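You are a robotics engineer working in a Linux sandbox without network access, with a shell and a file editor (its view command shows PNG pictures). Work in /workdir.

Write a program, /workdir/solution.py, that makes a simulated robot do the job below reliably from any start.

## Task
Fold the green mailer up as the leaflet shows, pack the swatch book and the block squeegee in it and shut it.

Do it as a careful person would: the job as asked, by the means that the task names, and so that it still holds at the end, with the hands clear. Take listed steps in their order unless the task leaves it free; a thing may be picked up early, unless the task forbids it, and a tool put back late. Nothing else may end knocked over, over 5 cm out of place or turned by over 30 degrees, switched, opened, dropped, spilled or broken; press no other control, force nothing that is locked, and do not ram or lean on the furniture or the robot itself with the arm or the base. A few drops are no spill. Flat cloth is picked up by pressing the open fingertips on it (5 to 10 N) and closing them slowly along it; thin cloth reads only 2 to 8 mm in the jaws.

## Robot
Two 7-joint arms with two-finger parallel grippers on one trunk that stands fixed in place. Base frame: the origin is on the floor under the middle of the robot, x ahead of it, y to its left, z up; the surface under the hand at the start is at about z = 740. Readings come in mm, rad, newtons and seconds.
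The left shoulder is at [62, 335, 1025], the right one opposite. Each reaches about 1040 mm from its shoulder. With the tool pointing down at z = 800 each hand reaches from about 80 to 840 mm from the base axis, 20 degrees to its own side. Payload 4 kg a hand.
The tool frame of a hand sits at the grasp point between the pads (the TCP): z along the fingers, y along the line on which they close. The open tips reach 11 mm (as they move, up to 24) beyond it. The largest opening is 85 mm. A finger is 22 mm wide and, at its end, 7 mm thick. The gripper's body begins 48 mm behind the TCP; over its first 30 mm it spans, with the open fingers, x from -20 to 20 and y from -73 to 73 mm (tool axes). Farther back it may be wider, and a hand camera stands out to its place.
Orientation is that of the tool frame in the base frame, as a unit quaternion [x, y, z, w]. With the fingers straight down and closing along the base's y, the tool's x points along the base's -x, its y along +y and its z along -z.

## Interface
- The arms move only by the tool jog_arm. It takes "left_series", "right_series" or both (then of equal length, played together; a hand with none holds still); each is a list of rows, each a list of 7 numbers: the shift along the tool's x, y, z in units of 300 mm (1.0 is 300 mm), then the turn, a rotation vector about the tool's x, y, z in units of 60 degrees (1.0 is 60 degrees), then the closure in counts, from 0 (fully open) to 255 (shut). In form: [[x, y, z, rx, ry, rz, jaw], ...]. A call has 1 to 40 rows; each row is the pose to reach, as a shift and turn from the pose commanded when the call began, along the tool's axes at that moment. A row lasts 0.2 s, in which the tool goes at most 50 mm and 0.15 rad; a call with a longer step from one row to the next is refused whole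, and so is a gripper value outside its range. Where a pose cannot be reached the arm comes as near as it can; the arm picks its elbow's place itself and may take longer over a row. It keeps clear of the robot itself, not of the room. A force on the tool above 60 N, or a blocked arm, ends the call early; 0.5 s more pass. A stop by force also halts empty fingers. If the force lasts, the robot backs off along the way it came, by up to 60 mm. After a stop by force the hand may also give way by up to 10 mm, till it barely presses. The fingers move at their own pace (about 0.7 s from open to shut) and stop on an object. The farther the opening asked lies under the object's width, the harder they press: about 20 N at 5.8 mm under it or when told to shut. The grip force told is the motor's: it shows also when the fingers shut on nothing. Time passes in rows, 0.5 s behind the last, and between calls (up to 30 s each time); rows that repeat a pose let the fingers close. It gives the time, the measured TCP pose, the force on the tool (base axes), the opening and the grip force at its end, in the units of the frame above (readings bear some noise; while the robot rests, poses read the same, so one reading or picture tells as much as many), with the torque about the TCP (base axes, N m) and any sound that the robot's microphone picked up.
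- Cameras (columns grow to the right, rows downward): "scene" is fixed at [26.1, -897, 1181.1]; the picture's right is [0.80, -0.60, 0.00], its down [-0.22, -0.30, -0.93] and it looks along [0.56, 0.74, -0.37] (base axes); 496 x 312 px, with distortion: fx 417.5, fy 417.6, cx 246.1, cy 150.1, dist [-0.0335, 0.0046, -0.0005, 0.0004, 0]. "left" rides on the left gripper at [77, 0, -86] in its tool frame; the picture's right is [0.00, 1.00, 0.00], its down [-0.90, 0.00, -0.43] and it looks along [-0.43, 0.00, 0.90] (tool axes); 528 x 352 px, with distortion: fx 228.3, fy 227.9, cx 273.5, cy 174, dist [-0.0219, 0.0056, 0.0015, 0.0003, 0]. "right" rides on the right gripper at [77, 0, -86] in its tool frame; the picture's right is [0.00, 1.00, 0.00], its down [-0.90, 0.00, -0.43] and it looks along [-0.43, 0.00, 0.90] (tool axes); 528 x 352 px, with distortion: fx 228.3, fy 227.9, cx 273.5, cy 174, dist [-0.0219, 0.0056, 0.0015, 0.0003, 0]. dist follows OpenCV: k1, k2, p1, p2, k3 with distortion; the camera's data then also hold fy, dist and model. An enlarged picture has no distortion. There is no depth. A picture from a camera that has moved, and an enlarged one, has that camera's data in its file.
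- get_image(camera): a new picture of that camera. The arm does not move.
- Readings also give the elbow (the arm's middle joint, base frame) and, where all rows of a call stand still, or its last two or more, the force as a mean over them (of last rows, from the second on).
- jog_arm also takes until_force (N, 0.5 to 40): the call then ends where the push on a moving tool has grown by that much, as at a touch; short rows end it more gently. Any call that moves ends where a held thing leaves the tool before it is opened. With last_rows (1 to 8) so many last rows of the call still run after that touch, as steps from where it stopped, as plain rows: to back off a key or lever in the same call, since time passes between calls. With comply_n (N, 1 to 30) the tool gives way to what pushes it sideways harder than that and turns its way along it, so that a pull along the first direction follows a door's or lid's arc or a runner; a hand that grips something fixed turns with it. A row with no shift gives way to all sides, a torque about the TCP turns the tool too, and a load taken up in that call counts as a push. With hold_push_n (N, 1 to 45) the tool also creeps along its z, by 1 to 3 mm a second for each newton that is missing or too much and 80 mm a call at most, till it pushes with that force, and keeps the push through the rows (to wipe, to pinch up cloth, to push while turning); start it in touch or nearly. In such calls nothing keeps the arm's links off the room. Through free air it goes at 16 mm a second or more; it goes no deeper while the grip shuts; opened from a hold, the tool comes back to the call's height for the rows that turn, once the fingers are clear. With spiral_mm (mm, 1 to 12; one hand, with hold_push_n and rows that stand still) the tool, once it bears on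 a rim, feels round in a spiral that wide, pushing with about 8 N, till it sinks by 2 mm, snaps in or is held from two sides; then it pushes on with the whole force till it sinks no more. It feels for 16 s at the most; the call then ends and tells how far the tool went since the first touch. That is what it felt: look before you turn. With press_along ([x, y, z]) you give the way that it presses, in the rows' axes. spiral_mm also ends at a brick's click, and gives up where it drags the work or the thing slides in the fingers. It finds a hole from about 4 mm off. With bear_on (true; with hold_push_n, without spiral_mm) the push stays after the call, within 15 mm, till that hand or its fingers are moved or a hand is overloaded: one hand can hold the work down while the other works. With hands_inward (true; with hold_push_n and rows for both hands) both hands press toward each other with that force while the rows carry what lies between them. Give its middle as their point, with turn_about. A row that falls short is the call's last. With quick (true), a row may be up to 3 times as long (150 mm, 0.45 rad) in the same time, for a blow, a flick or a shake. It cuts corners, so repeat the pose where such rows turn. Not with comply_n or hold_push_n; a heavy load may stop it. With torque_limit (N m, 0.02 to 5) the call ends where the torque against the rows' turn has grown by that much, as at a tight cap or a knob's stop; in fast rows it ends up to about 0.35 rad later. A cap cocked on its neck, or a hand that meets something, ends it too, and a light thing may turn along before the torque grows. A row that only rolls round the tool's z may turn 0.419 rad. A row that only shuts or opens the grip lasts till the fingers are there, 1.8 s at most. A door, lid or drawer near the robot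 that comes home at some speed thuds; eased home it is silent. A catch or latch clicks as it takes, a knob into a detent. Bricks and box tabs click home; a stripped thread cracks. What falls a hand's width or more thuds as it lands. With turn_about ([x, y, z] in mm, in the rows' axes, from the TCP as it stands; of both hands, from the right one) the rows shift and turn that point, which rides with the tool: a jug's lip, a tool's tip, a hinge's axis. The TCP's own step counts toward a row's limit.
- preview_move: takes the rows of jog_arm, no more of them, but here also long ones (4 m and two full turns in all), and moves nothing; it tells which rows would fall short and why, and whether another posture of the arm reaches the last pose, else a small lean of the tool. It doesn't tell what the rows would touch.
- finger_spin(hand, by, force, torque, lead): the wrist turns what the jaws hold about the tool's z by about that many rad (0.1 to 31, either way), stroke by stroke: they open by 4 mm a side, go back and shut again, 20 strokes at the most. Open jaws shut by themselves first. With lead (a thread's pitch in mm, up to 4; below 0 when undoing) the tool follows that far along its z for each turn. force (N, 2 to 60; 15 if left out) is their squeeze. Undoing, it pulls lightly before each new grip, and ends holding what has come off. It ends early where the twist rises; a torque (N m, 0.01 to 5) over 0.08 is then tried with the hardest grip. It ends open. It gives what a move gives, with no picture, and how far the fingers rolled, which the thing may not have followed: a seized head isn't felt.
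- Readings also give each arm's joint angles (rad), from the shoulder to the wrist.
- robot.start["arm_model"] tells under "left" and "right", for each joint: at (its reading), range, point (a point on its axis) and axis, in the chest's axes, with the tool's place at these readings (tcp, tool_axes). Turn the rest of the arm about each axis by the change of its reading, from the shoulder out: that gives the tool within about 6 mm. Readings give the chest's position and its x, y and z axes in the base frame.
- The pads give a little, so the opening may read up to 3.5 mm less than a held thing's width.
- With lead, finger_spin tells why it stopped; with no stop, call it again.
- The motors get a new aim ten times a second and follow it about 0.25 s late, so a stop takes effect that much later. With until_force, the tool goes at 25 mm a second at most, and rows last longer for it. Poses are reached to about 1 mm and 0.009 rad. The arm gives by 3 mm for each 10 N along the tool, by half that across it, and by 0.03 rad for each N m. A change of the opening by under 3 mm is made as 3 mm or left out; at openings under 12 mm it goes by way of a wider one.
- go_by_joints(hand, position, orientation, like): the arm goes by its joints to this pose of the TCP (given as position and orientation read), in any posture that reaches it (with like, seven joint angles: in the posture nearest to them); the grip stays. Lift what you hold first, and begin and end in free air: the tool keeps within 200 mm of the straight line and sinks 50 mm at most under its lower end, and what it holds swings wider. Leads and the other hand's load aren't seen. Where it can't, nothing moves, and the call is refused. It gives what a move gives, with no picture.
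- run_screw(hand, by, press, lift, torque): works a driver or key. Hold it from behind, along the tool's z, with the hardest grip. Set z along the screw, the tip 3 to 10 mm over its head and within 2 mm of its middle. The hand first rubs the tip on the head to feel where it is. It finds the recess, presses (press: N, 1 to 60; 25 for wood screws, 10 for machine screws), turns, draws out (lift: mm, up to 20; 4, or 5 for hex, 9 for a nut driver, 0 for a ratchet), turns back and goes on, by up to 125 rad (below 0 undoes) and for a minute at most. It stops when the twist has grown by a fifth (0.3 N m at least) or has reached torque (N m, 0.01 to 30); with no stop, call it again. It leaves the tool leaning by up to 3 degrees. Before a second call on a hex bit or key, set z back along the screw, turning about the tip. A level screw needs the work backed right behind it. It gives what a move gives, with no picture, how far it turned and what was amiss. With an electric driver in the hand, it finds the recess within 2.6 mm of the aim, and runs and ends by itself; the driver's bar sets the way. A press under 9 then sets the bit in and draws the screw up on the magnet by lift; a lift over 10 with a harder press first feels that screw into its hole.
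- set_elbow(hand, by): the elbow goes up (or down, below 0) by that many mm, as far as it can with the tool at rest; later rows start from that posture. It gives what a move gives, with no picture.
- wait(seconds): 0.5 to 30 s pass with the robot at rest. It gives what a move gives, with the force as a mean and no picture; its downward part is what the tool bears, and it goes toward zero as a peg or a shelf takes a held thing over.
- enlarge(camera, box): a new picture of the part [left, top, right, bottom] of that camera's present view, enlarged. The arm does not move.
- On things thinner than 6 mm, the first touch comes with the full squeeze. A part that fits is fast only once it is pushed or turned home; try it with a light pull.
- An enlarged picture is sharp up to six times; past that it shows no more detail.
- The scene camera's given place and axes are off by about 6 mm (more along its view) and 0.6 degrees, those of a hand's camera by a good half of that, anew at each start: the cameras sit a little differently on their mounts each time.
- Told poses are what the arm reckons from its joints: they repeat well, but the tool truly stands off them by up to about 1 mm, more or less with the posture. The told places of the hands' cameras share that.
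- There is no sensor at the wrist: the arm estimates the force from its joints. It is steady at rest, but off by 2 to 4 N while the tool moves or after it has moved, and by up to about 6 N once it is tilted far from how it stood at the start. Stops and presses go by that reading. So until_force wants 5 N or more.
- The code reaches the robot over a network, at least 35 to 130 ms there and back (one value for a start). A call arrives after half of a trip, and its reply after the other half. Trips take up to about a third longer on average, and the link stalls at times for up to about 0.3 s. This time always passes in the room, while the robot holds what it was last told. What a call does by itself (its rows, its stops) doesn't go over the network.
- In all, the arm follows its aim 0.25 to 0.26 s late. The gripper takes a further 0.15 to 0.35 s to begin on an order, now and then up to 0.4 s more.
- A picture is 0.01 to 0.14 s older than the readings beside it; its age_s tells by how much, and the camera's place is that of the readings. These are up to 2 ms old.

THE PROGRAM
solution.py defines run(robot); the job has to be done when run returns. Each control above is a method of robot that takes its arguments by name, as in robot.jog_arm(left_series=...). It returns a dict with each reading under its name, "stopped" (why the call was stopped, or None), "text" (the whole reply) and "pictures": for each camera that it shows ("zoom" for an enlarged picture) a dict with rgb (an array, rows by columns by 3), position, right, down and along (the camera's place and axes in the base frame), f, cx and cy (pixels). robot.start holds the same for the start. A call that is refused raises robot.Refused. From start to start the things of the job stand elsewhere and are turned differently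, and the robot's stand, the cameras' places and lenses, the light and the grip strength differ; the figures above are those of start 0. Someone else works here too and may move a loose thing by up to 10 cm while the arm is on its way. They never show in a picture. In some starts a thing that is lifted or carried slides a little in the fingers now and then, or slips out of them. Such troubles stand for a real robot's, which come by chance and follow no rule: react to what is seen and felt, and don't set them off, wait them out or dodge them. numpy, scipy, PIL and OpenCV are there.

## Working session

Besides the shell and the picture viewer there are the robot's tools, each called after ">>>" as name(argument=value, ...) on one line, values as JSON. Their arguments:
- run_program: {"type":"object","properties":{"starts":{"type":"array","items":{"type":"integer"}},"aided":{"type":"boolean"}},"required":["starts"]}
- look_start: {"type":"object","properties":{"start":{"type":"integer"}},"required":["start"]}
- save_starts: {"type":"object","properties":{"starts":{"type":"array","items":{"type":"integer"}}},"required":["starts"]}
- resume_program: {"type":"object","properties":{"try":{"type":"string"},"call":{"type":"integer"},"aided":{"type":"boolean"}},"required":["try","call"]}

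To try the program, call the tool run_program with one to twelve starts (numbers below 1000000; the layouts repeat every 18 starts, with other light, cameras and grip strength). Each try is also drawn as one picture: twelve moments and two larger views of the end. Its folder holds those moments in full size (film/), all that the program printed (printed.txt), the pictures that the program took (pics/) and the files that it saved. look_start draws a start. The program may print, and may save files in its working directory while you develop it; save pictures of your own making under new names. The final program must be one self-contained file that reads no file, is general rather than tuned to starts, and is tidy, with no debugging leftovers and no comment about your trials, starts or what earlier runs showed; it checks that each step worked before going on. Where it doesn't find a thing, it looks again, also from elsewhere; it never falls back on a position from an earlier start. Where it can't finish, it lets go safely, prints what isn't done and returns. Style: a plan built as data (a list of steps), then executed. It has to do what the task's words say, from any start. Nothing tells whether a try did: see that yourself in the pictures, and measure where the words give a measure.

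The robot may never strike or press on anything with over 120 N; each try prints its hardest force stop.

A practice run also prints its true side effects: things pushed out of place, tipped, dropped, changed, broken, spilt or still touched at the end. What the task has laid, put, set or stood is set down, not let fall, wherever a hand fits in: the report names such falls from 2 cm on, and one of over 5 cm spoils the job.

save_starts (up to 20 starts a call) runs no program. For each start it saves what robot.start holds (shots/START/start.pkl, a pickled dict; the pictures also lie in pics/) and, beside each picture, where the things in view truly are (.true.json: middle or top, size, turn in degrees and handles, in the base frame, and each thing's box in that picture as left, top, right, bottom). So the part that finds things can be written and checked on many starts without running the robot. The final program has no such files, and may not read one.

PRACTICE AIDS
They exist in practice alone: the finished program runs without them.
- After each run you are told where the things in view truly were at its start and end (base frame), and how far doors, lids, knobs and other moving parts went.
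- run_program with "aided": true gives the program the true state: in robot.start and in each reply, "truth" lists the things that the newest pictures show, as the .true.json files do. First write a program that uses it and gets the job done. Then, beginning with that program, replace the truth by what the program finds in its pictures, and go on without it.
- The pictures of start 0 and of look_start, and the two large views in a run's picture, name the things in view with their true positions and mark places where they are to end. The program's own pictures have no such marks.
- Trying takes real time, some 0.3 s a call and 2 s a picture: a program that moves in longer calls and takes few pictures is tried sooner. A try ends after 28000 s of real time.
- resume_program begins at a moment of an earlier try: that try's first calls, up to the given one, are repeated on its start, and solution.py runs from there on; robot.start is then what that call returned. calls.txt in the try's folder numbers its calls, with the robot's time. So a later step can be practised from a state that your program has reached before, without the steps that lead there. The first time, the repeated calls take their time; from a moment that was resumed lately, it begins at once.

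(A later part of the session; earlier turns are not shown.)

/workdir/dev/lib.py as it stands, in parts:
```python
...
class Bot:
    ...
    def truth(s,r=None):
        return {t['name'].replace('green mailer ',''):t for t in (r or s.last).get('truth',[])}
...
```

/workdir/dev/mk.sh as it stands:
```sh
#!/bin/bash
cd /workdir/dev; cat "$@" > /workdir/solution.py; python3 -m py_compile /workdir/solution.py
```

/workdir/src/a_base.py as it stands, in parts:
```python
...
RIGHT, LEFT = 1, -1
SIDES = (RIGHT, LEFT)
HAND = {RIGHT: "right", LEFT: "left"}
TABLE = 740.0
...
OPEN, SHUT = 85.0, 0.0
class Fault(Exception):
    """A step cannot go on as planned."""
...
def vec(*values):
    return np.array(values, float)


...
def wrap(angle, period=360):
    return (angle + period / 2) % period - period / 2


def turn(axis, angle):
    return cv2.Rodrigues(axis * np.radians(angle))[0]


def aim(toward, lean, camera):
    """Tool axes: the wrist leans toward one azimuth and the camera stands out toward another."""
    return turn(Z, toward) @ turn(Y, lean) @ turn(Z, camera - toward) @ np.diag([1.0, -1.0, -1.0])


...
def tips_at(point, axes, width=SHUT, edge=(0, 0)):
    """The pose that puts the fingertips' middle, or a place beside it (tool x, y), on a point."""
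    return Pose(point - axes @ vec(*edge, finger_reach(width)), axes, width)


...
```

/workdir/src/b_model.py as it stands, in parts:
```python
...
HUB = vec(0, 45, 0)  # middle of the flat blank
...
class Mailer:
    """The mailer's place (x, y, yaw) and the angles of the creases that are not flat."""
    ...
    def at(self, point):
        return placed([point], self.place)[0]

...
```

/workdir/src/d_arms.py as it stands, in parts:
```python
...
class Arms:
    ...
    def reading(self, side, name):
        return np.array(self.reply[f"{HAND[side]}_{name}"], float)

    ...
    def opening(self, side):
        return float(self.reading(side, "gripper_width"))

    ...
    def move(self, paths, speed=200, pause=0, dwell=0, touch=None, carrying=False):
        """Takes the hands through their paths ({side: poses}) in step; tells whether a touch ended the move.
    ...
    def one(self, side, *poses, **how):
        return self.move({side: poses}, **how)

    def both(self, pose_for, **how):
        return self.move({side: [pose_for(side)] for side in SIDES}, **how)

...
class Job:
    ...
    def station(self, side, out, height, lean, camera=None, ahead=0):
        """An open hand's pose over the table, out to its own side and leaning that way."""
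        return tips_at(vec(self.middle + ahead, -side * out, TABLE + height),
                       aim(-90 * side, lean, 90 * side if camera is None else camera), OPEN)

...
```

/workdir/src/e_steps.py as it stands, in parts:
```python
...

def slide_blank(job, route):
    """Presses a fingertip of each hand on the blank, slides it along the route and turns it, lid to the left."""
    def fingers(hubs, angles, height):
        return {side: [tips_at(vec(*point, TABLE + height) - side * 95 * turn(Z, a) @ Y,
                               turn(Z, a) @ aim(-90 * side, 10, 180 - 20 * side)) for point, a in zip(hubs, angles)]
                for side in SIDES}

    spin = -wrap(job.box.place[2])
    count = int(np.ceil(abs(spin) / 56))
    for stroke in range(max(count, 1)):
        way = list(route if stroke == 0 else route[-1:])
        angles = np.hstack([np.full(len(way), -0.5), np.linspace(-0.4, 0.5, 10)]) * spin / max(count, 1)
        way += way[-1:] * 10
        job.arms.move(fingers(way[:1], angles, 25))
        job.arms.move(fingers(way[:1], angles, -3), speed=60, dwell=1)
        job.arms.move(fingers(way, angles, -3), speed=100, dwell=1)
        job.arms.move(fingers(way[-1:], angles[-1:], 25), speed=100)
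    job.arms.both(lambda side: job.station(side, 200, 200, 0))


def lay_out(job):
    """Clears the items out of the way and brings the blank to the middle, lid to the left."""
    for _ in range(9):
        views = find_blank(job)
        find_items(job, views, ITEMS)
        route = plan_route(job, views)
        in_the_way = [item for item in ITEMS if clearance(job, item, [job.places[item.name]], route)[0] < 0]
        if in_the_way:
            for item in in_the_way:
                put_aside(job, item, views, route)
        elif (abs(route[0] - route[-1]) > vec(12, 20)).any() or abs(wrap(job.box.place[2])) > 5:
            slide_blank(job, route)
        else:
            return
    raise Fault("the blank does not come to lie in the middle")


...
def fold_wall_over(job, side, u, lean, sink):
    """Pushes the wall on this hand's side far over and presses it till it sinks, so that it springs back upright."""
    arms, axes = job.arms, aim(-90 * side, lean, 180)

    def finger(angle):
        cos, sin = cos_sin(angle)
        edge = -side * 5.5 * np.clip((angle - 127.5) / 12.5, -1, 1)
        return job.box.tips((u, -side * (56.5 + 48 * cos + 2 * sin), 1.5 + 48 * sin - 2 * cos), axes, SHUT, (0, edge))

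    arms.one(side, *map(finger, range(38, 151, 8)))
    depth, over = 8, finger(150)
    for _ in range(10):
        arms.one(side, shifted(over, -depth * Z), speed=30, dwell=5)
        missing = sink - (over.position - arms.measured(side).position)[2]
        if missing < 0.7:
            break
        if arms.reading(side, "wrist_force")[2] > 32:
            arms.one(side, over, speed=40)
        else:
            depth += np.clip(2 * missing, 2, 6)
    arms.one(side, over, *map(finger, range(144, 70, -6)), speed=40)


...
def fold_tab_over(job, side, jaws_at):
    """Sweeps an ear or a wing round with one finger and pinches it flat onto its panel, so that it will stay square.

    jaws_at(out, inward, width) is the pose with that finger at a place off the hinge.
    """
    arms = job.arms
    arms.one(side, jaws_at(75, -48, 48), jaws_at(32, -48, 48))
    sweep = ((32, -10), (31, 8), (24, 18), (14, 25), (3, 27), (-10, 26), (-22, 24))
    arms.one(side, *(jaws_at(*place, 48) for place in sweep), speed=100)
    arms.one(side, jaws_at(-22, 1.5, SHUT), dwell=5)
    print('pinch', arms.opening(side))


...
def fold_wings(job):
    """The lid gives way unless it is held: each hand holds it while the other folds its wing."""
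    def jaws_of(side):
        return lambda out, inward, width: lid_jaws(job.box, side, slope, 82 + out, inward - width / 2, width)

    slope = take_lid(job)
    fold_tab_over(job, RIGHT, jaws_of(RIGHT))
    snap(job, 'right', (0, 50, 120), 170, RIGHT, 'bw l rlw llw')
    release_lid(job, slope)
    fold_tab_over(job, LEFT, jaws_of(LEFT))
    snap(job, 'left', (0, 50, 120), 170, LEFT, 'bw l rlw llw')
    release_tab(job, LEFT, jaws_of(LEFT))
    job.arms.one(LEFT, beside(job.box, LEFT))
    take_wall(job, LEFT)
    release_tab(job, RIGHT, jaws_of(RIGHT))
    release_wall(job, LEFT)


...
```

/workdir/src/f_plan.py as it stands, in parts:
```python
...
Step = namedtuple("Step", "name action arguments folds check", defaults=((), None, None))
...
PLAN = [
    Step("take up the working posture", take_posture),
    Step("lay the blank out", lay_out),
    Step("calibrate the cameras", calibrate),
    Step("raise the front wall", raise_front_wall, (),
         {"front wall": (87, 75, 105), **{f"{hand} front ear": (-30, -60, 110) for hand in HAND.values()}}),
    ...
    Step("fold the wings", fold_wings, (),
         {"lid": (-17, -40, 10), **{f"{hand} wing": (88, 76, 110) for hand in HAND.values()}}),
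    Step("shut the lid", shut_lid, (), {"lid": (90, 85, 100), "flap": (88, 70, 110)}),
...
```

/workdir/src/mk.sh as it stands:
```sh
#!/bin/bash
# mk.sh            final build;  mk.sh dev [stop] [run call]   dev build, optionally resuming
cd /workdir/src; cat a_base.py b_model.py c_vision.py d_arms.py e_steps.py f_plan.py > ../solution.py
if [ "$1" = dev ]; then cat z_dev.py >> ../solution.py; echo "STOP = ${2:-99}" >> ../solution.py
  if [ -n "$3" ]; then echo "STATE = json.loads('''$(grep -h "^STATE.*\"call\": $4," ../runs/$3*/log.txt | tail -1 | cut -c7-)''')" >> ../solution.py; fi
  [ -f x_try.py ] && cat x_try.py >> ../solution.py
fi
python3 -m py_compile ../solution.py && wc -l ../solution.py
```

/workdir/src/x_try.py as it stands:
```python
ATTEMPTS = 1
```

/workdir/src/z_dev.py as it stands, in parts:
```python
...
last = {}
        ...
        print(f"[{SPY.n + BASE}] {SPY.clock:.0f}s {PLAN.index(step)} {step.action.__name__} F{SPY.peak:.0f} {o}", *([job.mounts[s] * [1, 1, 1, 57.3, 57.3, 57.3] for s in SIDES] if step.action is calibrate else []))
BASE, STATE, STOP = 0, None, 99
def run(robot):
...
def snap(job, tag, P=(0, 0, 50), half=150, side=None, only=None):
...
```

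```bash
cd /workdir/src; python3 - <<'EOF'
s=open('e_steps.py').read()
a=s.index("def slide_blank"); b=s.index("def lay_out")
s=s[:a]+'''def slide_blank(job, route):
    """Presses a fingertip of each hand on the blank, slides it along the route and turns it, lid to the left.

    The tips creep on the card, so they press lightly and the strokes are brisk.
    """
    def fingers(hubs, angles, height):
        return {side: [tips_at(vec(*point, TABLE + height) - side * 95 * turn(Z, angle) @ Y,
                               aim(-90 * side, 10, 180 - 20 * side)) for point, angle in zip(hubs, angles)]
                for side in SIDES}

    spin = -wrap(job.box.place[2])
    count = max(1, int(np.ceil(abs(spin) / 56)))
    sweep = spin / count + np.clip(spin, -2, 2)
    for stroke in range(count):
        way = list(route if stroke == 0 else route[-1:])
        angles = np.linspace(-sweep / 2, sweep / 2, 2 + int(abs(sweep) / 18))
        hubs, angles = way + way[-1:] * (len(angles) - 1), [angles[0]] * (len(way) - 1) + list(angles)
        job.arms.move(fingers(hubs[:1], angles, 25))
        job.arms.move(fingers(hubs[:1], angles, -1), speed=60, dwell=1)
        job.arms.move(fingers(hubs[1:], angles[1:], -1), speed=160, dwell=1)
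        job.arms.move(fingers(hubs[-1:], angles[-1:], 25), speed=100)
    job.arms.both(lambda side: job.station(side, 200, 200, 0))


'''+s[b:]
s=s.replace('''    print('pinch', arms.opening(side))
''','''    if not 4.4 < arms.opening(side) < 9:
        raise Fault(f"the {HAND[side]} hand does not feel two layers of card")
''')
s=s.replace("    snap(job, 'right', (0, 50, 120), 170, RIGHT, 'bw l rlw llw')\n","")
s=s.replace("    snap(job, 'left', (0, 50, 120), 170, LEFT, 'bw l rlw llw')\n","    job.arms.one(RIGHT, jaws_of(RIGHT)(-22, 14, 15), dwell=2)\n")
open('e_steps.py','w').write(s)
s=open('f_plan.py').read()
s=s.replace('''wing": (88, 76, 110)''','''wing": (94, 76, 115)''')
open('f_plan.py','w').write(s)
s=open('z_dev.py').read()
s=s.replace("BASE, STATE, STOP = 0","""_find_blank = find_blank
def find_blank(job):
    r = _find_blank(job); last.setdefault('b', []).append(np.round([*job.box.at(HUB)[:2], job.box.place[2]]).astype(int).tolist()); return r
BASE, STATE, STOP = 0""").replace("""m{last.get('ms')}\"""","""m{last.get('ms', [0])[-3:]} {last.get('b', '')}\"""")
open('z_dev.py','w').write(s)
EOF
rm x_try.py; ./mk.sh dev 1; sed -n 24,36p ../runs/037_start9/calls.txt
```

```text
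1262 ../solution.py
24 45.6 s jog_arm
25 46.7 s jog_arm
26 48.5 s jog_arm
27 50.5 s jog_arm
28 53.5 s jog_arm
29 54.7 s jog_arm
30 54.8 s get_image
31 54.9 s get_image
32 56.5 s jog_arm
33 56.6 s get_image
34 56.7 s get_image
35 65.5 s jog_arm
36 66.9 s jog_arm
```

>>> resume_program(try="037_start9", call=30, aided=true)

```text
start 9: the program ran to its end; ended at 251 s after 126 calls; force stops 0; side effects: none; picture: runs/044_start9/film.png
truly, at the start (base frame, mm): green mailer middle [527.0, -115.0, 741.0], turned -109.0 degrees; swatch book middle [651.0, 229.0, 749.0], turned -71.0 degrees; green mailer inside top [531.0, -116.0, 743.0], turned -109.0 degrees; block squeegee middle [637.0, -317.0, 748.0], turned -63.0 degrees; green mailer left inner wall middle [589.0, 66.0, 741.0], turned to 0.0 degrees (shut 90.0, open 0.0); green mailer left wall top middle [578.0, 35.0, 741.0], turned to 0.0 degrees (shut 90.0, open 0.0); green mailer left front ear middle [483.0, 22.0, 741.0], turned to -0.0 degrees (shut 90.0, open 0.0); green mailer left outer wall middle [567.0, 3.0, 741.0], turned to -0.0 degrees (shut 90.0, open 0.0); green mailer right inner wall middle [466.0, -296.0, 741.0], turned to 0.0 degrees (shut 90.0, open 0.0); green mailer right wall top middle [477.0, -264.0, 741.0], turned to 0.0 degrees (shut 90.0, open 0.0); green mailer right outer wall middle [487.0, -232.0, 741.0], turned to -0.0 degrees (shut 90.0, open 0.0); green mailer right front ear middle [409.0, -196.0, 741.0], turned to -0.0 degrees (shut 90.0, open 0.0); green mailer left back ear middle [646.0, -34.0, 741.0], turned to 0.0 degrees (shut 90.0, open 0.0); green mailer right back ear middle [572.0, -251.0, 741.0], turned to 0.0 degrees (shut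 90.0, open 0.0); green mailer front wall middle [445.0, -87.0, 741.0], turned to 0.0 degrees (shut 90.0, open 0.0); green mailer right lid wing middle [658.0, -269.0, 741.0], turned to 0.0 degrees (shut 90.0, open 0.0)
truly, at the end (base frame, mm): green mailer middle [527.0, -47.0, 742.0], turned -5.0 degrees; swatch book middle [738.0, 300.0, 749.0], turned 180.0 degrees; green mailer inside top [527.0, -43.0, 743.0], turned -5.0 degrees; block squeegee middle [644.0, -421.0, 748.0], turned 0.0 degrees; green mailer tuck flap middle [547.0, 206.0, 742.0], turned to 0.5 degrees (shut 90.0, open 0.0); green mailer front wall middle [520.0, -133.0, 742.0], turned to 0.4 degrees (shut 90.0, open 0.0); green mailer lid middle [541.0, 125.0, 742.0], turned to 0.0 degrees (shut 90.0, open 0.0); green mailer left lid wing middle [437.0, 134.0, 742.0], turned to 1.0 degrees (shut 90.0, open 0.0); green mailer right front ear middle [634.0, -142.0, 742.0], turned to 0.4 degrees (shut 90.0, open 0.0); green mailer right lid wing middle [645.0, 117.0, 742.0], turned to 0.8 degrees (shut 90.0, open 0.0); green mailer left front ear middle [405.0, -123.0, 742.0], turned to 0.6 degrees (shut 90.0, open 0.0); green mailer back wall middle [534.0, 40.0, 742.0], turned to -0.0 degrees (shut 90.0, open 0.0); green mailer left back ear middle [419.0, 48.0, 742.0], turned to 0.7 degrees (shut 90.0, open 0.0); green mailer right outer wall middle [650.0, -57.0, 742.0], turned to 0.1 degrees (shut 90.0, open 0.0); green mailer left outer wall middle [403.0, -37.0, 742.0], turned to 0.0 degrees (shut 90.0, open 0.0); green mailer right back ear middle [648.0, 29.0, 742.0], turned to 1.0 degrees (shut 90.0, open 0.0)
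truly, parts that move: green mailer left inner wall turns from 90 (shut) to 0 (open) degrees: 0 at the start, 0 to 0.1 on the way, 0 at the end; green mailer left wall top turns from 90 (shut) to 0 (open) degrees: 0 at the start, 0 to 0.7 on the way, 0.1 at the end; green mailer left front ear turns from 90 (shut) to 0 (open) degrees: -0 at the start, -0 to 0.6 on the way, 0.6 at the end; green mailer left outer wall turns from 90 (shut) to 0 (open) degrees: -0 at the start, -0 to 0.4 on the way, 0 at the end; green mailer right inner wall turns from 90 (shut) to 0 (open) degrees: 0 at the start, 0 to 0 on the way, 0 at the end; green mailer right wall top turns from 90 (shut) to 0 (open) degrees: 0 at the start, 0 to 0.1 on the way, 0 at the end; green mailer right outer wall turns from 90 (shut) to 0 (open) degrees: -0 at the start, -0 to 0.2 on the way, 0.1 at the end; green mailer right front ear turns from 90 (shut) to 0 (open) degrees: -0 at the start, -0 to 0.4 on the way, 0.4 at the end
[2] 57s 0 take_posture F3 
[109] 230s 1 lay_out F14 [525.  -44.3  -8.3] e[-1.   2.7 -2.3] n184 m[0.036, 0.038, 0.038] [[569, -127, -109], [575, -3, -70], [549, 3, -40], [541, 1, -29], [537, 0, -23], [537, 0, -18], [535, 1, -13], [535, 0, -10], [531, 0, -8]]
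lay the blank out: the blank does not come to lie in the middle
[126] 251s 1 lay_out F12 [527.2 -44.2  -5. ] e[0.2 2.8 0. ] n192 m[0.04, 0.041] [[531, 0, -7], [531, 1, -5]]
DONE
```

```bash
cd /workdir/src; python3 - <<'EOF'
s=open('e_steps.py').read()
a=s.index("def slide_blank"); b=s.index("def lay_out")
s=s[:a]+'''# Fingertips slip on the big panels when they turn the blank, so they press on the small ones far from its middle.
FINGER_SPOTS = np.array([(side * u, v, 0) for u, v in ((195, 20), (118, -88), (75, -102), (110, 182), (52, 258))
                         for side in SIDES]) - HUB


def slide_blank(job, route):
    """Presses a fingertip of each hand on the blank, slides it along the route and turns its lid toward the left."""
    yaw = wrap(job.box.place[2])
    spin = np.clip(-yaw, -62, 62)
    spots = FINGER_SPOTS @ turn(Z, yaw + spin / 2).T
    leftward = spots[:, 1] / np.linalg.norm(spots, axis=1)
    spot = {LEFT: spots[leftward.argmax()], RIGHT: spots[leftward.argmin()]}
    stroke = [(point, -spin / 2) for point in route] + [(route[-1], a * spin) for a in np.linspace(-0.4, 0.5, 10)]

    def fingers(stops, height):
        return {side: [tips_at(vec(*point, TABLE + height) + turn(Z, angle) @ spot[side],
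                               aim(0, 0, 180 - 20 * side + angle)) for point, angle in stops] for side in SIDES}

    job.arms.move(fingers(stroke[:1], 25))
    job.arms.move(fingers(stroke[:1], -2), speed=60, dwell=1)
    job.arms.move(fingers(stroke, -2), speed=100, dwell=1)
    job.arms.move(fingers(stroke[-1:], 25), speed=100)
    job.arms.both(lambda side: job.station(side, 260, 200, 0))


'''+s[b:]
s=s.replace('''    for _ in range(9):
        views = find_blank(job)''','''    for _ in range(10):
        views = find_blank(job)''')
open('e_steps.py','w').write(s)
EOF
echo "ATTEMPTS = 1" > x_try.py; ./mk.sh dev 1
```

```text
1264 ../solution.py
```

>>> resume_program(try="037_start9", call=30, aided=true)

```text
start 9: the program ran to its end; ended at 146 s after 52 calls; force stops 0; side effects: none; picture: runs/045_start9/film.png
truly, at the start (base frame, mm): green mailer middle [527.0, -115.0, 741.0], turned -109.0 degrees; swatch book middle [651.0, 229.0, 749.0], turned -71.0 degrees; green mailer inside top [531.0, -116.0, 743.0], turned -109.0 degrees; block squeegee middle [637.0, -317.0, 748.0], turned -63.0 degrees; green mailer left inner wall middle [589.0, 66.0, 741.0], turned to 0.0 degrees (shut 90.0, open 0.0); green mailer left wall top middle [578.0, 35.0, 741.0], turned to 0.0 degrees (shut 90.0, open 0.0); green mailer left front ear middle [483.0, 22.0, 741.0], turned to -0.0 degrees (shut 90.0, open 0.0); green mailer left outer wall middle [567.0, 3.0, 741.0], turned to -0.0 degrees (shut 90.0, open 0.0); green mailer right inner wall middle [466.0, -296.0, 741.0], turned to 0.0 degrees (shut 90.0, open 0.0); green mailer right wall top middle [477.0, -264.0, 741.0], turned to 0.0 degrees (shut 90.0, open 0.0); green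 mailer right outer wall middle [487.0, -232.0, 741.0], turned to -0.0 degrees (shut 90.0, open 0.0); green mailer right front ear middle [409.0, -196.0, 741.0], turned to -0.0 degrees (shut 90.0, open 0.0); green mailer left back ear middle [646.0, -34.0, 741.0], turned to 0.0 degrees (shut 90.0, open 0.0); green mailer right back ear middle [572.0, -251.0, 741.0], turned to 0.0 degrees (shut 90.0, open 0.0); green mailer front wall middle [445.0, -87.0, 741.0], turned to 0.0 degrees (shut 90.0, open 0.0); green mailer right lid wing middle [658.0, -269.0, 741.0], turned to 0.0 degrees (shut 90.0, open 0.0)
truly, at the end (base frame, mm): green mailer middle [528.0, -46.0, 742.0], turned -3.0 degrees; swatch book middle [738.0, 300.0, 749.0], turned 180.0 degrees; green mailer inside top [528.0, -42.0, 743.0], turned -3.0 degrees; block squeegee middle [644.0, -421.0, 748.0], turned 0.0 degrees; green mailer tuck flap middle [539.0, 208.0, 742.0], turned to 0.0 degrees (shut 90.0, open 0.0); green mailer front wall middle [524.0, -133.0, 742.0], turned to 0.0 degrees (shut 90.0, open 0.0); green mailer lid middle [535.0, 126.0, 742.0], turned to -0.0 degrees (shut 90.0, open 0.0); green mailer left lid wing middle [431.0, 132.0, 742.0], turned to 0.1 degrees (shut 90.0, open 0.0); green mailer right front ear middle [639.0, -137.0, 742.0], turned to 0.1 degrees (shut 90.0, open 0.0); green mailer right lid wing middle [640.0, 122.0, 742.0], turned to 0.1 degrees (shut 90.0, open 0.0); green mailer left front ear middle [409.0, -126.0, 742.0], turned to 0.4 degrees (shut 90.0, open 0.0); green mailer back wall middle [532.0, 41.0, 742.0], turned to -0.0 degrees (shut 90.0, open 0.0); green mailer left back ear middle [417.0, 45.0, 742.0], turned to 0.2 degrees (shut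 90.0, open 0.0); green mailer right outer wall middle [652.0, -51.0, 742.0], turned to 0.0 degrees (shut 90.0, open 0.0); green mailer left outer wall middle [404.0, -40.0, 742.0], turned to 0.0 degrees (shut 90.0, open 0.0); green mailer right back ear middle [646.0, 35.0, 742.0], turned to 0.2 degrees (shut 90.0, open 0.0)
truly, parts that move: green mailer left inner wall turns from 90 (shut) to 0 (open) degrees: 0 at the start, 0 to 0.2 on the way, 0 at the end; green mailer left wall top turns from 90 (shut) to 0 (open) degrees: 0 at the start, -0.2 to 0 on the way, 0 at the end; green mailer left front ear turns from 90 (shut) to 0 (open) degrees: -0 at the start, -0 to 0.4 on the way, 0.4 at the end; green mailer left outer wall turns from 90 (shut) to 0 (open) degrees: -0 at the start, -0 to -0 on the way, 0 at the end; green mailer right inner wall turns from 90 (shut) to 0 (open) degrees: 0 at the start, 0 to 0.1 on the way, 0.1 at the end; green mailer right wall top turns from 90 (shut) to 0 (open) degrees: 0 at the start, 0 to 0.3 on the way, 0.2 at the end; green mailer right outer wall turns from 90 (shut) to 0 (open) degrees: -0 at the start, -0.1 to -0 on the way, 0 at the end; green mailer right front ear turns from 90 (shut) to 0 (open) degrees: -0 at the start, -0 to 0.1 on the way, 0.1 at the end
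[2] 57s 0 take_posture F3 
[52] 145s 1 lay_out F14 [527.9 -43.7  -2.9] e[-0.1  2.3  0.1] n179 m[0.033, 0.034, 0.039] [[569, -127, -109], [598, -9, -74], [572, 15, -42], [540, 6, -14], [530, 1, -3]]
DONE
```

```bash
cd /workdir/src; grep -E "slide_blank" ../runs/045_start9/log.txt | sed 's/q\[[^]]*\]//g' | cut -c1-150 | sed -n '2,3p;7,8p;12,13p'; cat > x_try.py <<'EOF'
def trial(job, spin, depth, speed, width=SHUT, cam=0, **kw):
    yaw = wrap(job.box.place[2]); hub = job.box.at(HUB)[:2]; goal = vec(515, 0)
    spots = FINGER_SPOTS @ turn(Z, yaw + spin / 2).T
    leftward = spots[:, 1] / np.linalg.norm(spots, axis=1)
    spot = {LEFT: spots[leftward.argmax()], RIGHT: spots[leftward.argmin()]}
    stroke = [(hub, -spin / 2)] + [(goal, a * spin) for a in np.linspace(-0.5, 0.5, 11)]
    def fingers(stops, height):
        return {side: [tips_at(vec(*point, TABLE + height) + turn(Z, angle) @ spot[side],
                               aim(0, 0, 180 - (20 + cam) * side + angle), width) for point, angle in stops] for side in SIDES}
    F = lambda: [job.arms.reading(s, 'wrist_force') for s in (LEFT, RIGHT)]
    job.arms.move(fingers(stroke[:1], 25))
    job.arms.move(fingers(stroke[:1], depth), speed=60, dwell=1); f0 = F()
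    job.arms.move(fingers(stroke[:2], depth), speed=speed, dwell=1)
    snap(job, 'slid', only='')
    job.arms.move(fingers(stroke[2:], depth), speed=speed, dwell=1); f1 = F()
    job.arms.move(fingers(stroke[-1:], 25), speed=100)
    snap(job, 'turned', only=''); t = SPY.truth['green mailer']; job.box = Mailer((*t['centre'][:2], t['yaw']))
    print('  ==', spin, depth, speed, width, cam, 'gain', wrap(t['yaw'] - yaw), 'hub', job.box.at(HUB)[:2] - goal, f0, f1)
def test(job):
    job.box = Mailer((528, -46, -3))
    trial(job, -50, -2, 40); trial(job, 50, -2, 40)
    trial(job, -50, -6, 100); trial(job, 50, -6, 100)
    trial(job, -50, -6, 40); trial(job, 50, -6, 40)
    trial(job, -50, -3, 60, SHUT, 70); trial(job, 50, -3, 60, SHUT, 70)
PLAN[:] = [Step('t', test)]
EOF
./mk.sh dev 1
```

```text
10 slide_blank t=69.2 l [608.3  66.8 766.4] F[-2.3  3.1  8.3] w0.0  | r [ 481.4 -302.6  766.4] F[-3.3  1.2 12.4] w0.0 
11 slide_blank t=76.4 l [376.8 127.8 763.8] F[2.1 3.3 5. ] w0.0  | r [ 641.9 -160.4  766.9] F[-4.7 -2.7 11.1] w0.0 
21 slide_blank t=93.2 l [700.6 134.3 766.8] F[-2.1  0.5  6.9] w0.0  | r [ 500.8 -158.3  766.6] F[-2.6 -0.6 11.6] w0.0 
22 slide_blank t=97.4 l [450.5 159.2 763.9] F[2.3 1.6 4.4] w0.0  | r [ 613.1 -156.2  766.8] F[-6.5 -3.4 11.5] w0.0 
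32 slide_blank t=114.2 l [676.3 208.3 766.4] F[-2.2  1.1  8.1] w0.0  | r [ 528.3 -144.5  767. ] F[ 0.  -0.3 11.9] w0.0 
33 slide_blank t=118.2 l [477.2 214.3 763.6] F[3.1 1.5 4.8] w0.0  | r [ 601.9 -147.4  766.6] F[-4.1 -0.9 11.1] w0.0 
1288 ../solution.py
```

>>> resume_program(try="045_start9", call=82, aided=true)

```text
start 9: the program ran to its end; ended at 265 s after 87 calls; force stops 1, the hardest at 60 N; side effects: none; picture: runs/046_start9/film.png
truly, at the start (base frame, mm): green mailer middle [527.0, -115.0, 741.0], turned -109.0 degrees; swatch book middle [651.0, 229.0, 749.0], turned -71.0 degrees; green mailer inside top [531.0, -116.0, 743.0], turned -109.0 degrees; block squeegee middle [637.0, -317.0, 748.0], turned -63.0 degrees; green mailer left inner wall middle [589.0, 66.0, 741.0], turned to 0.0 degrees (shut 90.0, open 0.0); green mailer left wall top middle [578.0, 35.0, 741.0], turned to 0.0 degrees (shut 90.0, open 0.0); green mailer left front ear middle [483.0, 22.0, 741.0], turned to -0.0 degrees (shut 90.0, open 0.0); green mailer left outer wall middle [567.0, 3.0, 741.0], turned to -0.0 degrees (shut 90.0, open 0.0); green mailer right inner wall middle [466.0, -296.0, 741.0], turned to 0.0 degrees (shut 90.0, open 0.0); green mailer right wall top middle [477.0, -264.0, 741.0], turned to 0.0 degrees (shut 90.0, open 0.0); green mailer right outer wall middle [487.0, -232.0, 741.0], turned to -0.0 degrees (shut 90.0, open 0.0); green mailer right front ear middle [409.0, -196.0, 741.0], turned to -0.0 degrees (shut 90.0, open 0.0); green mailer left back ear middle [646.0, -34.0, 741.0], turned to 0.0 degrees (shut 90.0, open 0.0); green mailer right back ear middle [572.0, -251.0, 741.0], turned to 0.0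 degrees (shut 90.0, open 0.0); green mailer front wall middle [445.0, -87.0, 741.0], turned to 0.0 degrees (shut 90.0, open 0.0); green mailer right lid wing middle [658.0, -269.0, 741.0], turned to 0.0 degrees (shut 90.0, open 0.0)
truly, at the end (base frame, mm): green mailer middle [493.0, -36.0, 742.0], turned -35.0 degrees; swatch book middle [738.0, 300.0, 749.0], turned 180.0 degrees; green mailer inside top [495.0, -33.0, 743.0], turned -35.0 degrees; block squeegee middle [644.0, -421.0, 748.0], turned 0.0 degrees; green mailer right front ear middle [537.0, -172.0, 742.0], turned to -0.0 degrees (shut 90.0, open 0.0); green mailer left lid wing middle [508.0, 166.0, 742.0], turned to -0.0 degrees (shut 90.0, open 0.0); green mailer right outer wall middle [594.0, -108.0, 742.0], turned to 0.0 degrees (shut 90.0, open 0.0); green mailer left back ear middle [449.0, 100.0, 742.0], turned to 0.4 degrees (shut 90.0, open 0.0); green mailer right wall top middle [622.0, -127.0, 742.0], turned to 0.3 degrees (shut 90.0, open 0.0); green mailer right inner wall middle [649.0, -147.0, 742.0], turned to 0.0 degrees (shut 90.0, open 0.0); green mailer lid middle [593.0, 105.0, 742.0], turned to 0.0 degrees (shut 90.0, open 0.0); green mailer front wall middle [443.0, -107.0, 742.0], turned to 0.0 degrees (shut 90.0, open 0.0); green mailer back wall middle [544.0, 35.0, 742.0], turned to -0.0 degrees (shut 90.0, open 0.0); green mailer tuck flap middle [640.0, 171.0, 742.0], turned to 0.7 degrees (shut 90.0, open 0.0); green mailer right back ear middle [636.0, -33.0, 742.0], turned to 0.4 degrees (shut 90.0, open 0.0); green mailer left outer wall middle [392.0, 36.0, 742.0], turned to 0.0 degrees (shut 90.0, open 0.0)
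truly, parts that move: green mailer left inner wall turns from 90 (shut) to 0 (open) degrees: 0 at the start, 0 to 0.2 on the way, -0 at the end; green mailer left wall top turns from 90 (shut) to 0 (open) degrees: 0 at the start, -0.2 to 0 on the way, 0 at the end; green mailer left front ear turns from 90 (shut) to 0 (open) degrees: -0 at the start, -0 to 1 on the way, 0.9 at the end; green mailer left outer wall turns from 90 (shut) to 0 (open) degrees: -0 at the start, -0 to 0.1 on the way, 0 at the end; green mailer right inner wall turns from 90 (shut) to 0 (open) degrees: 0 at the start, 0 to 0.1 on the way, 0 at the end; green mailer right wall top turns from 90 (shut) to 0 (open) degrees: 0 at the start, 0 to 0.5 on the way, 0.3 at the end; green mailer right outer wall turns from 90 (shut) to 0 (open) degrees: -0 at the start, -0.1 to 0.1 on the way, 0 at the end; green mailer right front ear turns from 90 (shut) to 0 (open) degrees: -0 at the start, -0.1 to 0.3 on the way, -0 at the end
ray([-3. ,  1.7,  7.7]), array([-3.2,  0. , 12.9])] [array([0.3, 1.7, 3.5]), array([-2. , -1.3, 10.8])]
19 slid  [519.0, -45.0] 0.0 
22 turned  [483.0, -38.0] -38.0 
  == -50 -6 100 0.0 0 gain -38.0 hub [-4.3 -2.5] [array([-2.4,  3.2, 16.7]), array([-4.9, -2.2, 16.9])] [array([-6.7,  4.2, 14.5]), array([ 8.1, -1.4, 17.3])]
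26 slid  [485.0, -38.0] -39.0 
    27 trial stopped in row 4 (right hand): the force on the tool passed its limit at 60
[31] 191s 0 test F24 [483. -38. -38.] e[-5.  0. -6.] nNone m[0] 
t: stopped in row 4 (right hand): the force on the tool passed its limit at 60 N (the readings are from after the stop); the commanded pose is now the measured one
35 slid  [481.0, -35.0] -33.0 
38 turned  [464.0, -5.0] -71.0 
  == -50 -2 40 0.0 0 gain -68.0 hub [-8.5  9.7] [array([-0.1,  0.3,  5.3]), array([-2.7, -1.3, 10. ])] [array([-5.1,  0.9,  5.2]), array([ 4.2, -1.6,  9.5])]
42 slid  [471.0, -11.0] -72.0 
45 turned  [492.0, -41.0] -29.0 
  == 50 -2 40 0.0 0 gain 42.0 hub [-1.2 -1.6] [array([-4.6,  1.3,  8.3]), array([-0.4, -1.3, 12.5])] [array([4.4, 1.3, 7.4]), array([-5.1, -0.5, 10.8])]
49 slid  [492.0, -41.0] -29.0 
52 turned  [479.0, -14.0] -74.0 
  == -50 -6 100 0.0 0 gain -45.0 hub [ 7.3 -1.6] [array([-4.5,  1.4, 17.8]), array([-3.3, -2. , 16.9])] [array([-7.3,  5.7, 14.9]), array([ 6.6, -5.6, 20.3])]
56 slid  [478.0, -14.0] -74.0 
59 turned  [498.0, -38.0] -32.0 
  == 50 -6 100 0.0 0 gain 42.0 hub [6.8 0.2] [array([-4.6,  2.5, 14.9]), array([-2.1, -1.6, 21.1])] [array([ 6.2,  2.7, 14.4]), array([-7.7, -1.7, 17.3])]
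63 slid  [498.0, -38.0] -32.0 
66 turned  [477.0, -11.0] -78.0 
  == -50 -6 40 0.0 0 gain -46.0 hub [ 6.  -1.6] [array([-4. ,  3. , 16.6]), array([-3.8, -1.1, 16.4])] [array([-5.9,  3. , 12.4]), array([ 7.4, -2.1, 17.8])]
70 slid  [477.0, -11.0] -78.0 
73 turned  [496.0, -37.0] -34.0 
  == 50 -6 40 0.0 0 gain 44.0 hub [6.2 0.3] [array([-6.2,  3.1, 14.7]), array([-3.3, -0.3, 21.2])] [array([ 6.2,  1.8, 14.1]), array([-9. , -3.8, 18.2])]
77 slid  [495.0, -37.0] -34.0 
80 turned  [478.0, -12.0] -78.0 
  == -50 -3 60 0.0 70 gain -44.0 hub [ 7.  -2.6] [array([-3.7,  1.2, 12.1]), array([-3.7,  0.2, 10.5])] [array([-2.2,  3.1,  9.1]), array([ 2.8, -4.1, 12.8])]
84 slid  [475.0, -10.0] -78.0 
87 turned  [493.0, -36.0] -35.0 
  == 50 -3 60 0.0 70 gain 43.0 hub [3.8 0.9] [array([-2. ,  1.1,  7.7]), array([-1.7, -0.2, 14.9])] [array([4.9, 0.7, 9.6]), array([-6.2,  0.6, 12.7])]
[87] 265s 0 test F22 [493. -36. -35.] e[0. 0. 0.] nNone m[0] 
DONE
```

```bash
cd /workdir/src; ls -la; wc -l *.py; cat mk.sh; ls /workdir/runs | tail -10
```

```text
total 108
drwxr-xr-x 2 agent agent  4096 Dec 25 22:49 .
drwxr-xr-x 9 agent agent  4096 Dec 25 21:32 ..
-rw-r--r-- 1 agent agent  2541 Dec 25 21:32 a_base.py
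-rw-r--r-- 1 agent agent  5469 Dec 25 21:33 b_model.py
-rw-r--r-- 1 agent agent  9904 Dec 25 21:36 c_vision.py
-rw-r--r-- 1 agent agent  8908 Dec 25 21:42 d_arms.py
-rw-r--r-- 1 agent agent 24825 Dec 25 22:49 e_steps.py
-rw-r--r-- 1 agent agent  3206 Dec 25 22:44 f_plan.py
-rwxr-xr-x 1 agent agent   575 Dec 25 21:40 mk.sh
-rw-r--r-- 1 agent agent   892 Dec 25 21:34 t_ev.py
-rw-r--r-- 1 agent agent  4651 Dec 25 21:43 t_mock.py
-rw-r--r-- 1 agent agent  1116 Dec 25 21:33 t_off.py
-rw-r--r-- 1 agent agent  1640 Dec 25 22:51 x_try.py
-rw-r--r-- 1 agent agent  5063 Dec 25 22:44 z_dev.py
   86 a_base.py
  122 b_model.py
  185 c_vision.py
  182 d_arms.py
  542 e_steps.py
   71 f_plan.py
   13 t_ev.py
   62 t_mock.py
   18 t_off.py
   25 x_try.py
   74 z_dev.py
 1380 total
#!/bin/bash
# mk.sh            final build;  mk.sh dev [stop] [run call]   dev build, optionally resuming
cd /workdir/src; cat a_base.py b_model.py c_vision.py d_arms.py e_steps.py f_plan.py > ../solution.py
if [ "$1" = dev ]; then cat z_dev.py >> ../solution.py; echo "STOP = ${2:-99}" >> ../solution.py
  if [ -n "$3" ]; then echo "STATE = json.loads('''$(grep -h "^STATE.*\"call\": $4," ../runs/$3*/log.txt | tail -1 | cut -c7-)''')" >> ../solution.py; fi
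  [ -f x_try.py ] && cat x_try.py >> ../solution.py
fi
python3 -m py_compile ../solution.py && wc -l ../solution.py
037_start9
038_start9
039_start9
040_start9
041_start9
042_start9
043_start9
044_start9
045_start9
046_start9
```

```bash
cd /workdir/src; cat a_base.py b_model.py
```

```text
"""Folds the green mailer, packs the swatch book and the block squeegee in it and shuts it.

Lengths are in mm, angles in degrees.  The mailer's frame has its origin on the table under the
middle of the base, u along the long side, v toward the lid and z up.  A side is RIGHT or LEFT;
it names a hand and also the end of the mailer (u = side * ...) at which that hand works.
"""
import re
from collections import namedtuple

import cv2
import numpy as np
from scipy.spatial.transform import Rotation

RIGHT, LEFT = 1, -1
SIDES = (RIGHT, LEFT)
HAND = {RIGHT: "right", LEFT: "left"}
TABLE = 740.0
X, Y, Z = np.eye(3)
OPEN, SHUT = 85.0, 0.0


class Fault(Exception):
    """A step cannot go on as planned."""


# ---------------------------------------------------------------- geometry

Pose = namedtuple("Pose", "position axes width")


def vec(*values):
    return np.array(values, float)


def cos_sin(angle):
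    return np.cos(np.radians(angle)), np.sin(np.radians(angle))


def wrap(angle, period=360):
    return (angle + period / 2) % period - period / 2


def turn(axis, angle):
    return cv2.Rodrigues(axis * np.radians(angle))[0]


def aim(toward, lean, camera):
    """Tool axes: the wrist leans toward one azimuth and the camera stands out toward another."""
    return turn(Z, toward) @ turn(Y, lean) @ turn(Z, camera - toward) @ np.diag([1.0, -1.0, -1.0])


def from_side(side, lean):
    """Tool axes, in the mailer's frame, for a hand that comes in over its own end, camera on top."""
    return aim(90 - 90 * side, lean, 90 + 90 * side)


def finger_reach(width):
    """How far the fingertips stand beyond the TCP at this opening."""
    return np.sqrt(57.5 ** 2 - (width / 2 - 5.7) ** 2) - 33


def tips_at(point, axes, width=SHUT, edge=(0, 0)):
    """The pose that puts the fingertips' middle, or a place beside it (tool x, y), on a point."""
    return Pose(point - axes @ vec(*edge, finger_reach(width)), axes, width)


def shifted(pose, by):
    return pose._replace(position=pose.position + by)


def opened(pose, width):
    return pose._replace(width=width)


def grid(*axes):
    return np.stack(np.meshgrid(*axes, indexing="ij"), -1).reshape(-1, len(axes)).astype(float)


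def placed(points, places):
    """Base-frame points of a thing that stands on the table at each of these (x, y, yaw)."""
    x, y, yaw = np.asarray(places, float).T[..., None]
    cos, sin = cos_sin(yaw)
    u, v, z = np.asarray(points, float).T
    return np.stack([x + u * cos - v * sin, y + u * sin + v * cos, TABLE + z + 0 * x], -1)


# ---------------------------------------------------------------- the things

CARD = 3.0
HUB = vec(0, 45, 0)  # middle of the flat blank
BLANK_RADIUS = 241
LID_HINGE = vec(0, 56.8, 62.7)
LID_LENGTH = 109.5

Panel = namedtuple("Panel", "parent hinge axis outline")


def cut_panels():
    """The blank's panels, parents first, with their hinges and outlines as they lie flat."""
    def across(parent, hinge, way, half):
        return Panel(parent, vec(0, hinge, 0), way * X, half + [(-u, v) for u, v in half[::-1]])

    panels = {
        "base": across(None, 0, 1, [(93.3, -56.5), (93.3, 56.5)]),
        "front wall": across("base", -56.5, -1, [(89.9, -56.5), (89.9, -116.5)]),
        "back wall": across("base", 56.5, 1, [(89.9, 56.5), (89.9, 117.7)]),
        "lid": across("back wall", 117.7, 1, [(82, 117.7), (82, 227.2)]),
        "flap": across("lid", 227.2, 1, [(80, 227.2), (80, 262), (74, 275), (61, 281)]),
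    }
    ear = [(89.9, 59), (136, 59), (140.5, 63), (140.5, 100), (117, 113), (89.9, 114.5)]
    wing = [(82, 119), (91, 121), (100, 126), (115, 140), (131.5, 165), (131.5, 201), (82, 218)]
    for side, hand in HAND.items():
        for name, parent, outline in (
                ("front ear", "front wall", [(u, -v) for u, v in ear]),
                ("back ear", "back wall", ear),
                ("wing", "lid", wing),
                ("outer wall", "base", [(93.3, -57), (154.3, -57), (154.3, 57), (93.3, 57)]),
                ("wall top", f"{hand} outer wall", [(154.3, -54), (161.2, -54), (161.2, 54), (154.3, 54)]),
                ("inner wall", f"{hand} wall top", [(161.2, -53), (218.5, -50), (218.5, 50), (161.2, 53)])):
            hinge = vec(side * outline[0][0], 0, 0)
            panels[f"{hand} {name}"] = Panel(parent, hinge, -side * Y, [(side * u, v) for u, v in outline])
    return {name: panel._replace(outline=np.float32(panel.outline)) for name, panel in panels.items()}


PANELS = cut_panels()


def rim_samples():
    """Points along all panels' outlines: their panel's number, their place and the outline's direction."""
    rows = []
    for number, panel in enumerate(PANELS.values()):
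        for a, b in zip(panel.outline, np.roll(panel.outline, -1, 0)):
            length = np.linalg.norm(b - a)
            count = int(length // 7)
            rows += [(number, *(a + (b - a) * (i + 0.5) / count), 0, *(b - a) / length, 0) for i in range(count)]
    rows = np.array(rows)
    return rows[:, 0].astype(int), rows[:, 1:4], rows[:, 4:]


RIM_PANEL, RIM_POINT, RIM_WAY = rim_samples()


class Mailer:
    """The mailer's place (x, y, yaw) and the angles of the creases that are not flat."""

    def __init__(self, place, angles=()):
        self.place, self.angles = vec(*place), dict(angles)

    def moved(self, place):
        return Mailer(place, self.angles)

    def bent(self, angles):
        return Mailer(self.place, {**self.angles, **angles})

    def angle(self, name):
        return self.angles.get(name, 0.0)

    def at(self, point):
        return placed([point], self.place)[0]

    def tips(self, point, axes, width=SHUT, edge=(0, 0)):
        """As tips_at, with the point and the axes given in the mailer's frame."""
        return tips_at(self.at(point), turn(Z, self.place[2]) @ axes, width, edge)

    def lowest_tip(self, point, axes, width=SHUT):
        """As tips, for the lowest edge of leaning fingertips."""
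        rising = np.clip(axes[2, :2] * 20, -1, 1)
        return self.tips(point, axes, width, -rising * vec(11, 5.5 if width == SHUT else 0))

    def frames(self):
        """For each panel, the turn and the shift that carry its flat outline into the base frame."""
        frames = {"base": (turn(Z, self.place[2]), self.at((0, 0, CARD / 2)))}
        for name, panel in list(PANELS.items())[1:]:
            axes, origin = frames[panel.parent]
            folded = axes @ turn(panel.axis, self.angle(name))
            frames[name] = folded, origin + (axes - folded) @ panel.hinge
        return [np.array(part) for part in zip(*frames.values())]

    def surface(self, spacing):
        """Points spread over all panels, in the mailer's frame."""
        flat = grid(np.arange(-210, 220, spacing), np.arange(-110, 280, spacing), [0])
        points = []
        for panel, axes, origin in zip(PANELS.values(), *self.moved((0, 0, 0)).frames()):
            inside = [cv2.pointPolygonTest(panel.outline, (u, v), False) > 0 for u, v, _ in flat]
            points.append(flat[inside] @ axes.T + origin - TABLE * Z)
        return np.vstack(points)


def patch(length, low, high, z):
    return grid(np.linspace(-length / 2, length / 2, 9), np.linspace(low, high, 4), [z])


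def border(length, width, z):
    return np.vstack([grid(np.linspace(-length / 2, length / 2, 7), [-width / 2, width / 2], [z]),
                      grid([-length / 2, length / 2], [-width / 4, 0, width / 4], [z])])


# looks: each kind of evidence with the points where it is expected; floor: the height it lies at when packed
Item = namedtuple("Item", "name side length width looks floor")
ITEM_HEIGHT = 17.0
BOOK = Item("swatch book", LEFT, 120, 42,
            {"book": patch(112, -18, 18, ITEM_HEIGHT),
             "beside book": np.vstack([border(130, 52, ITEM_HEIGHT), border(160, 82, 0)])}, CARD)
SQUEEGEE = Item("block squeegee", RIGHT, 100, 50,
                {"block": patch(94, -22, 4, ITEM_HEIGHT), "blade": patch(94, 12, 22, 10)}, CARD + ITEM_HEIGHT)
ITEMS = (BOOK, SQUEEGEE)
```

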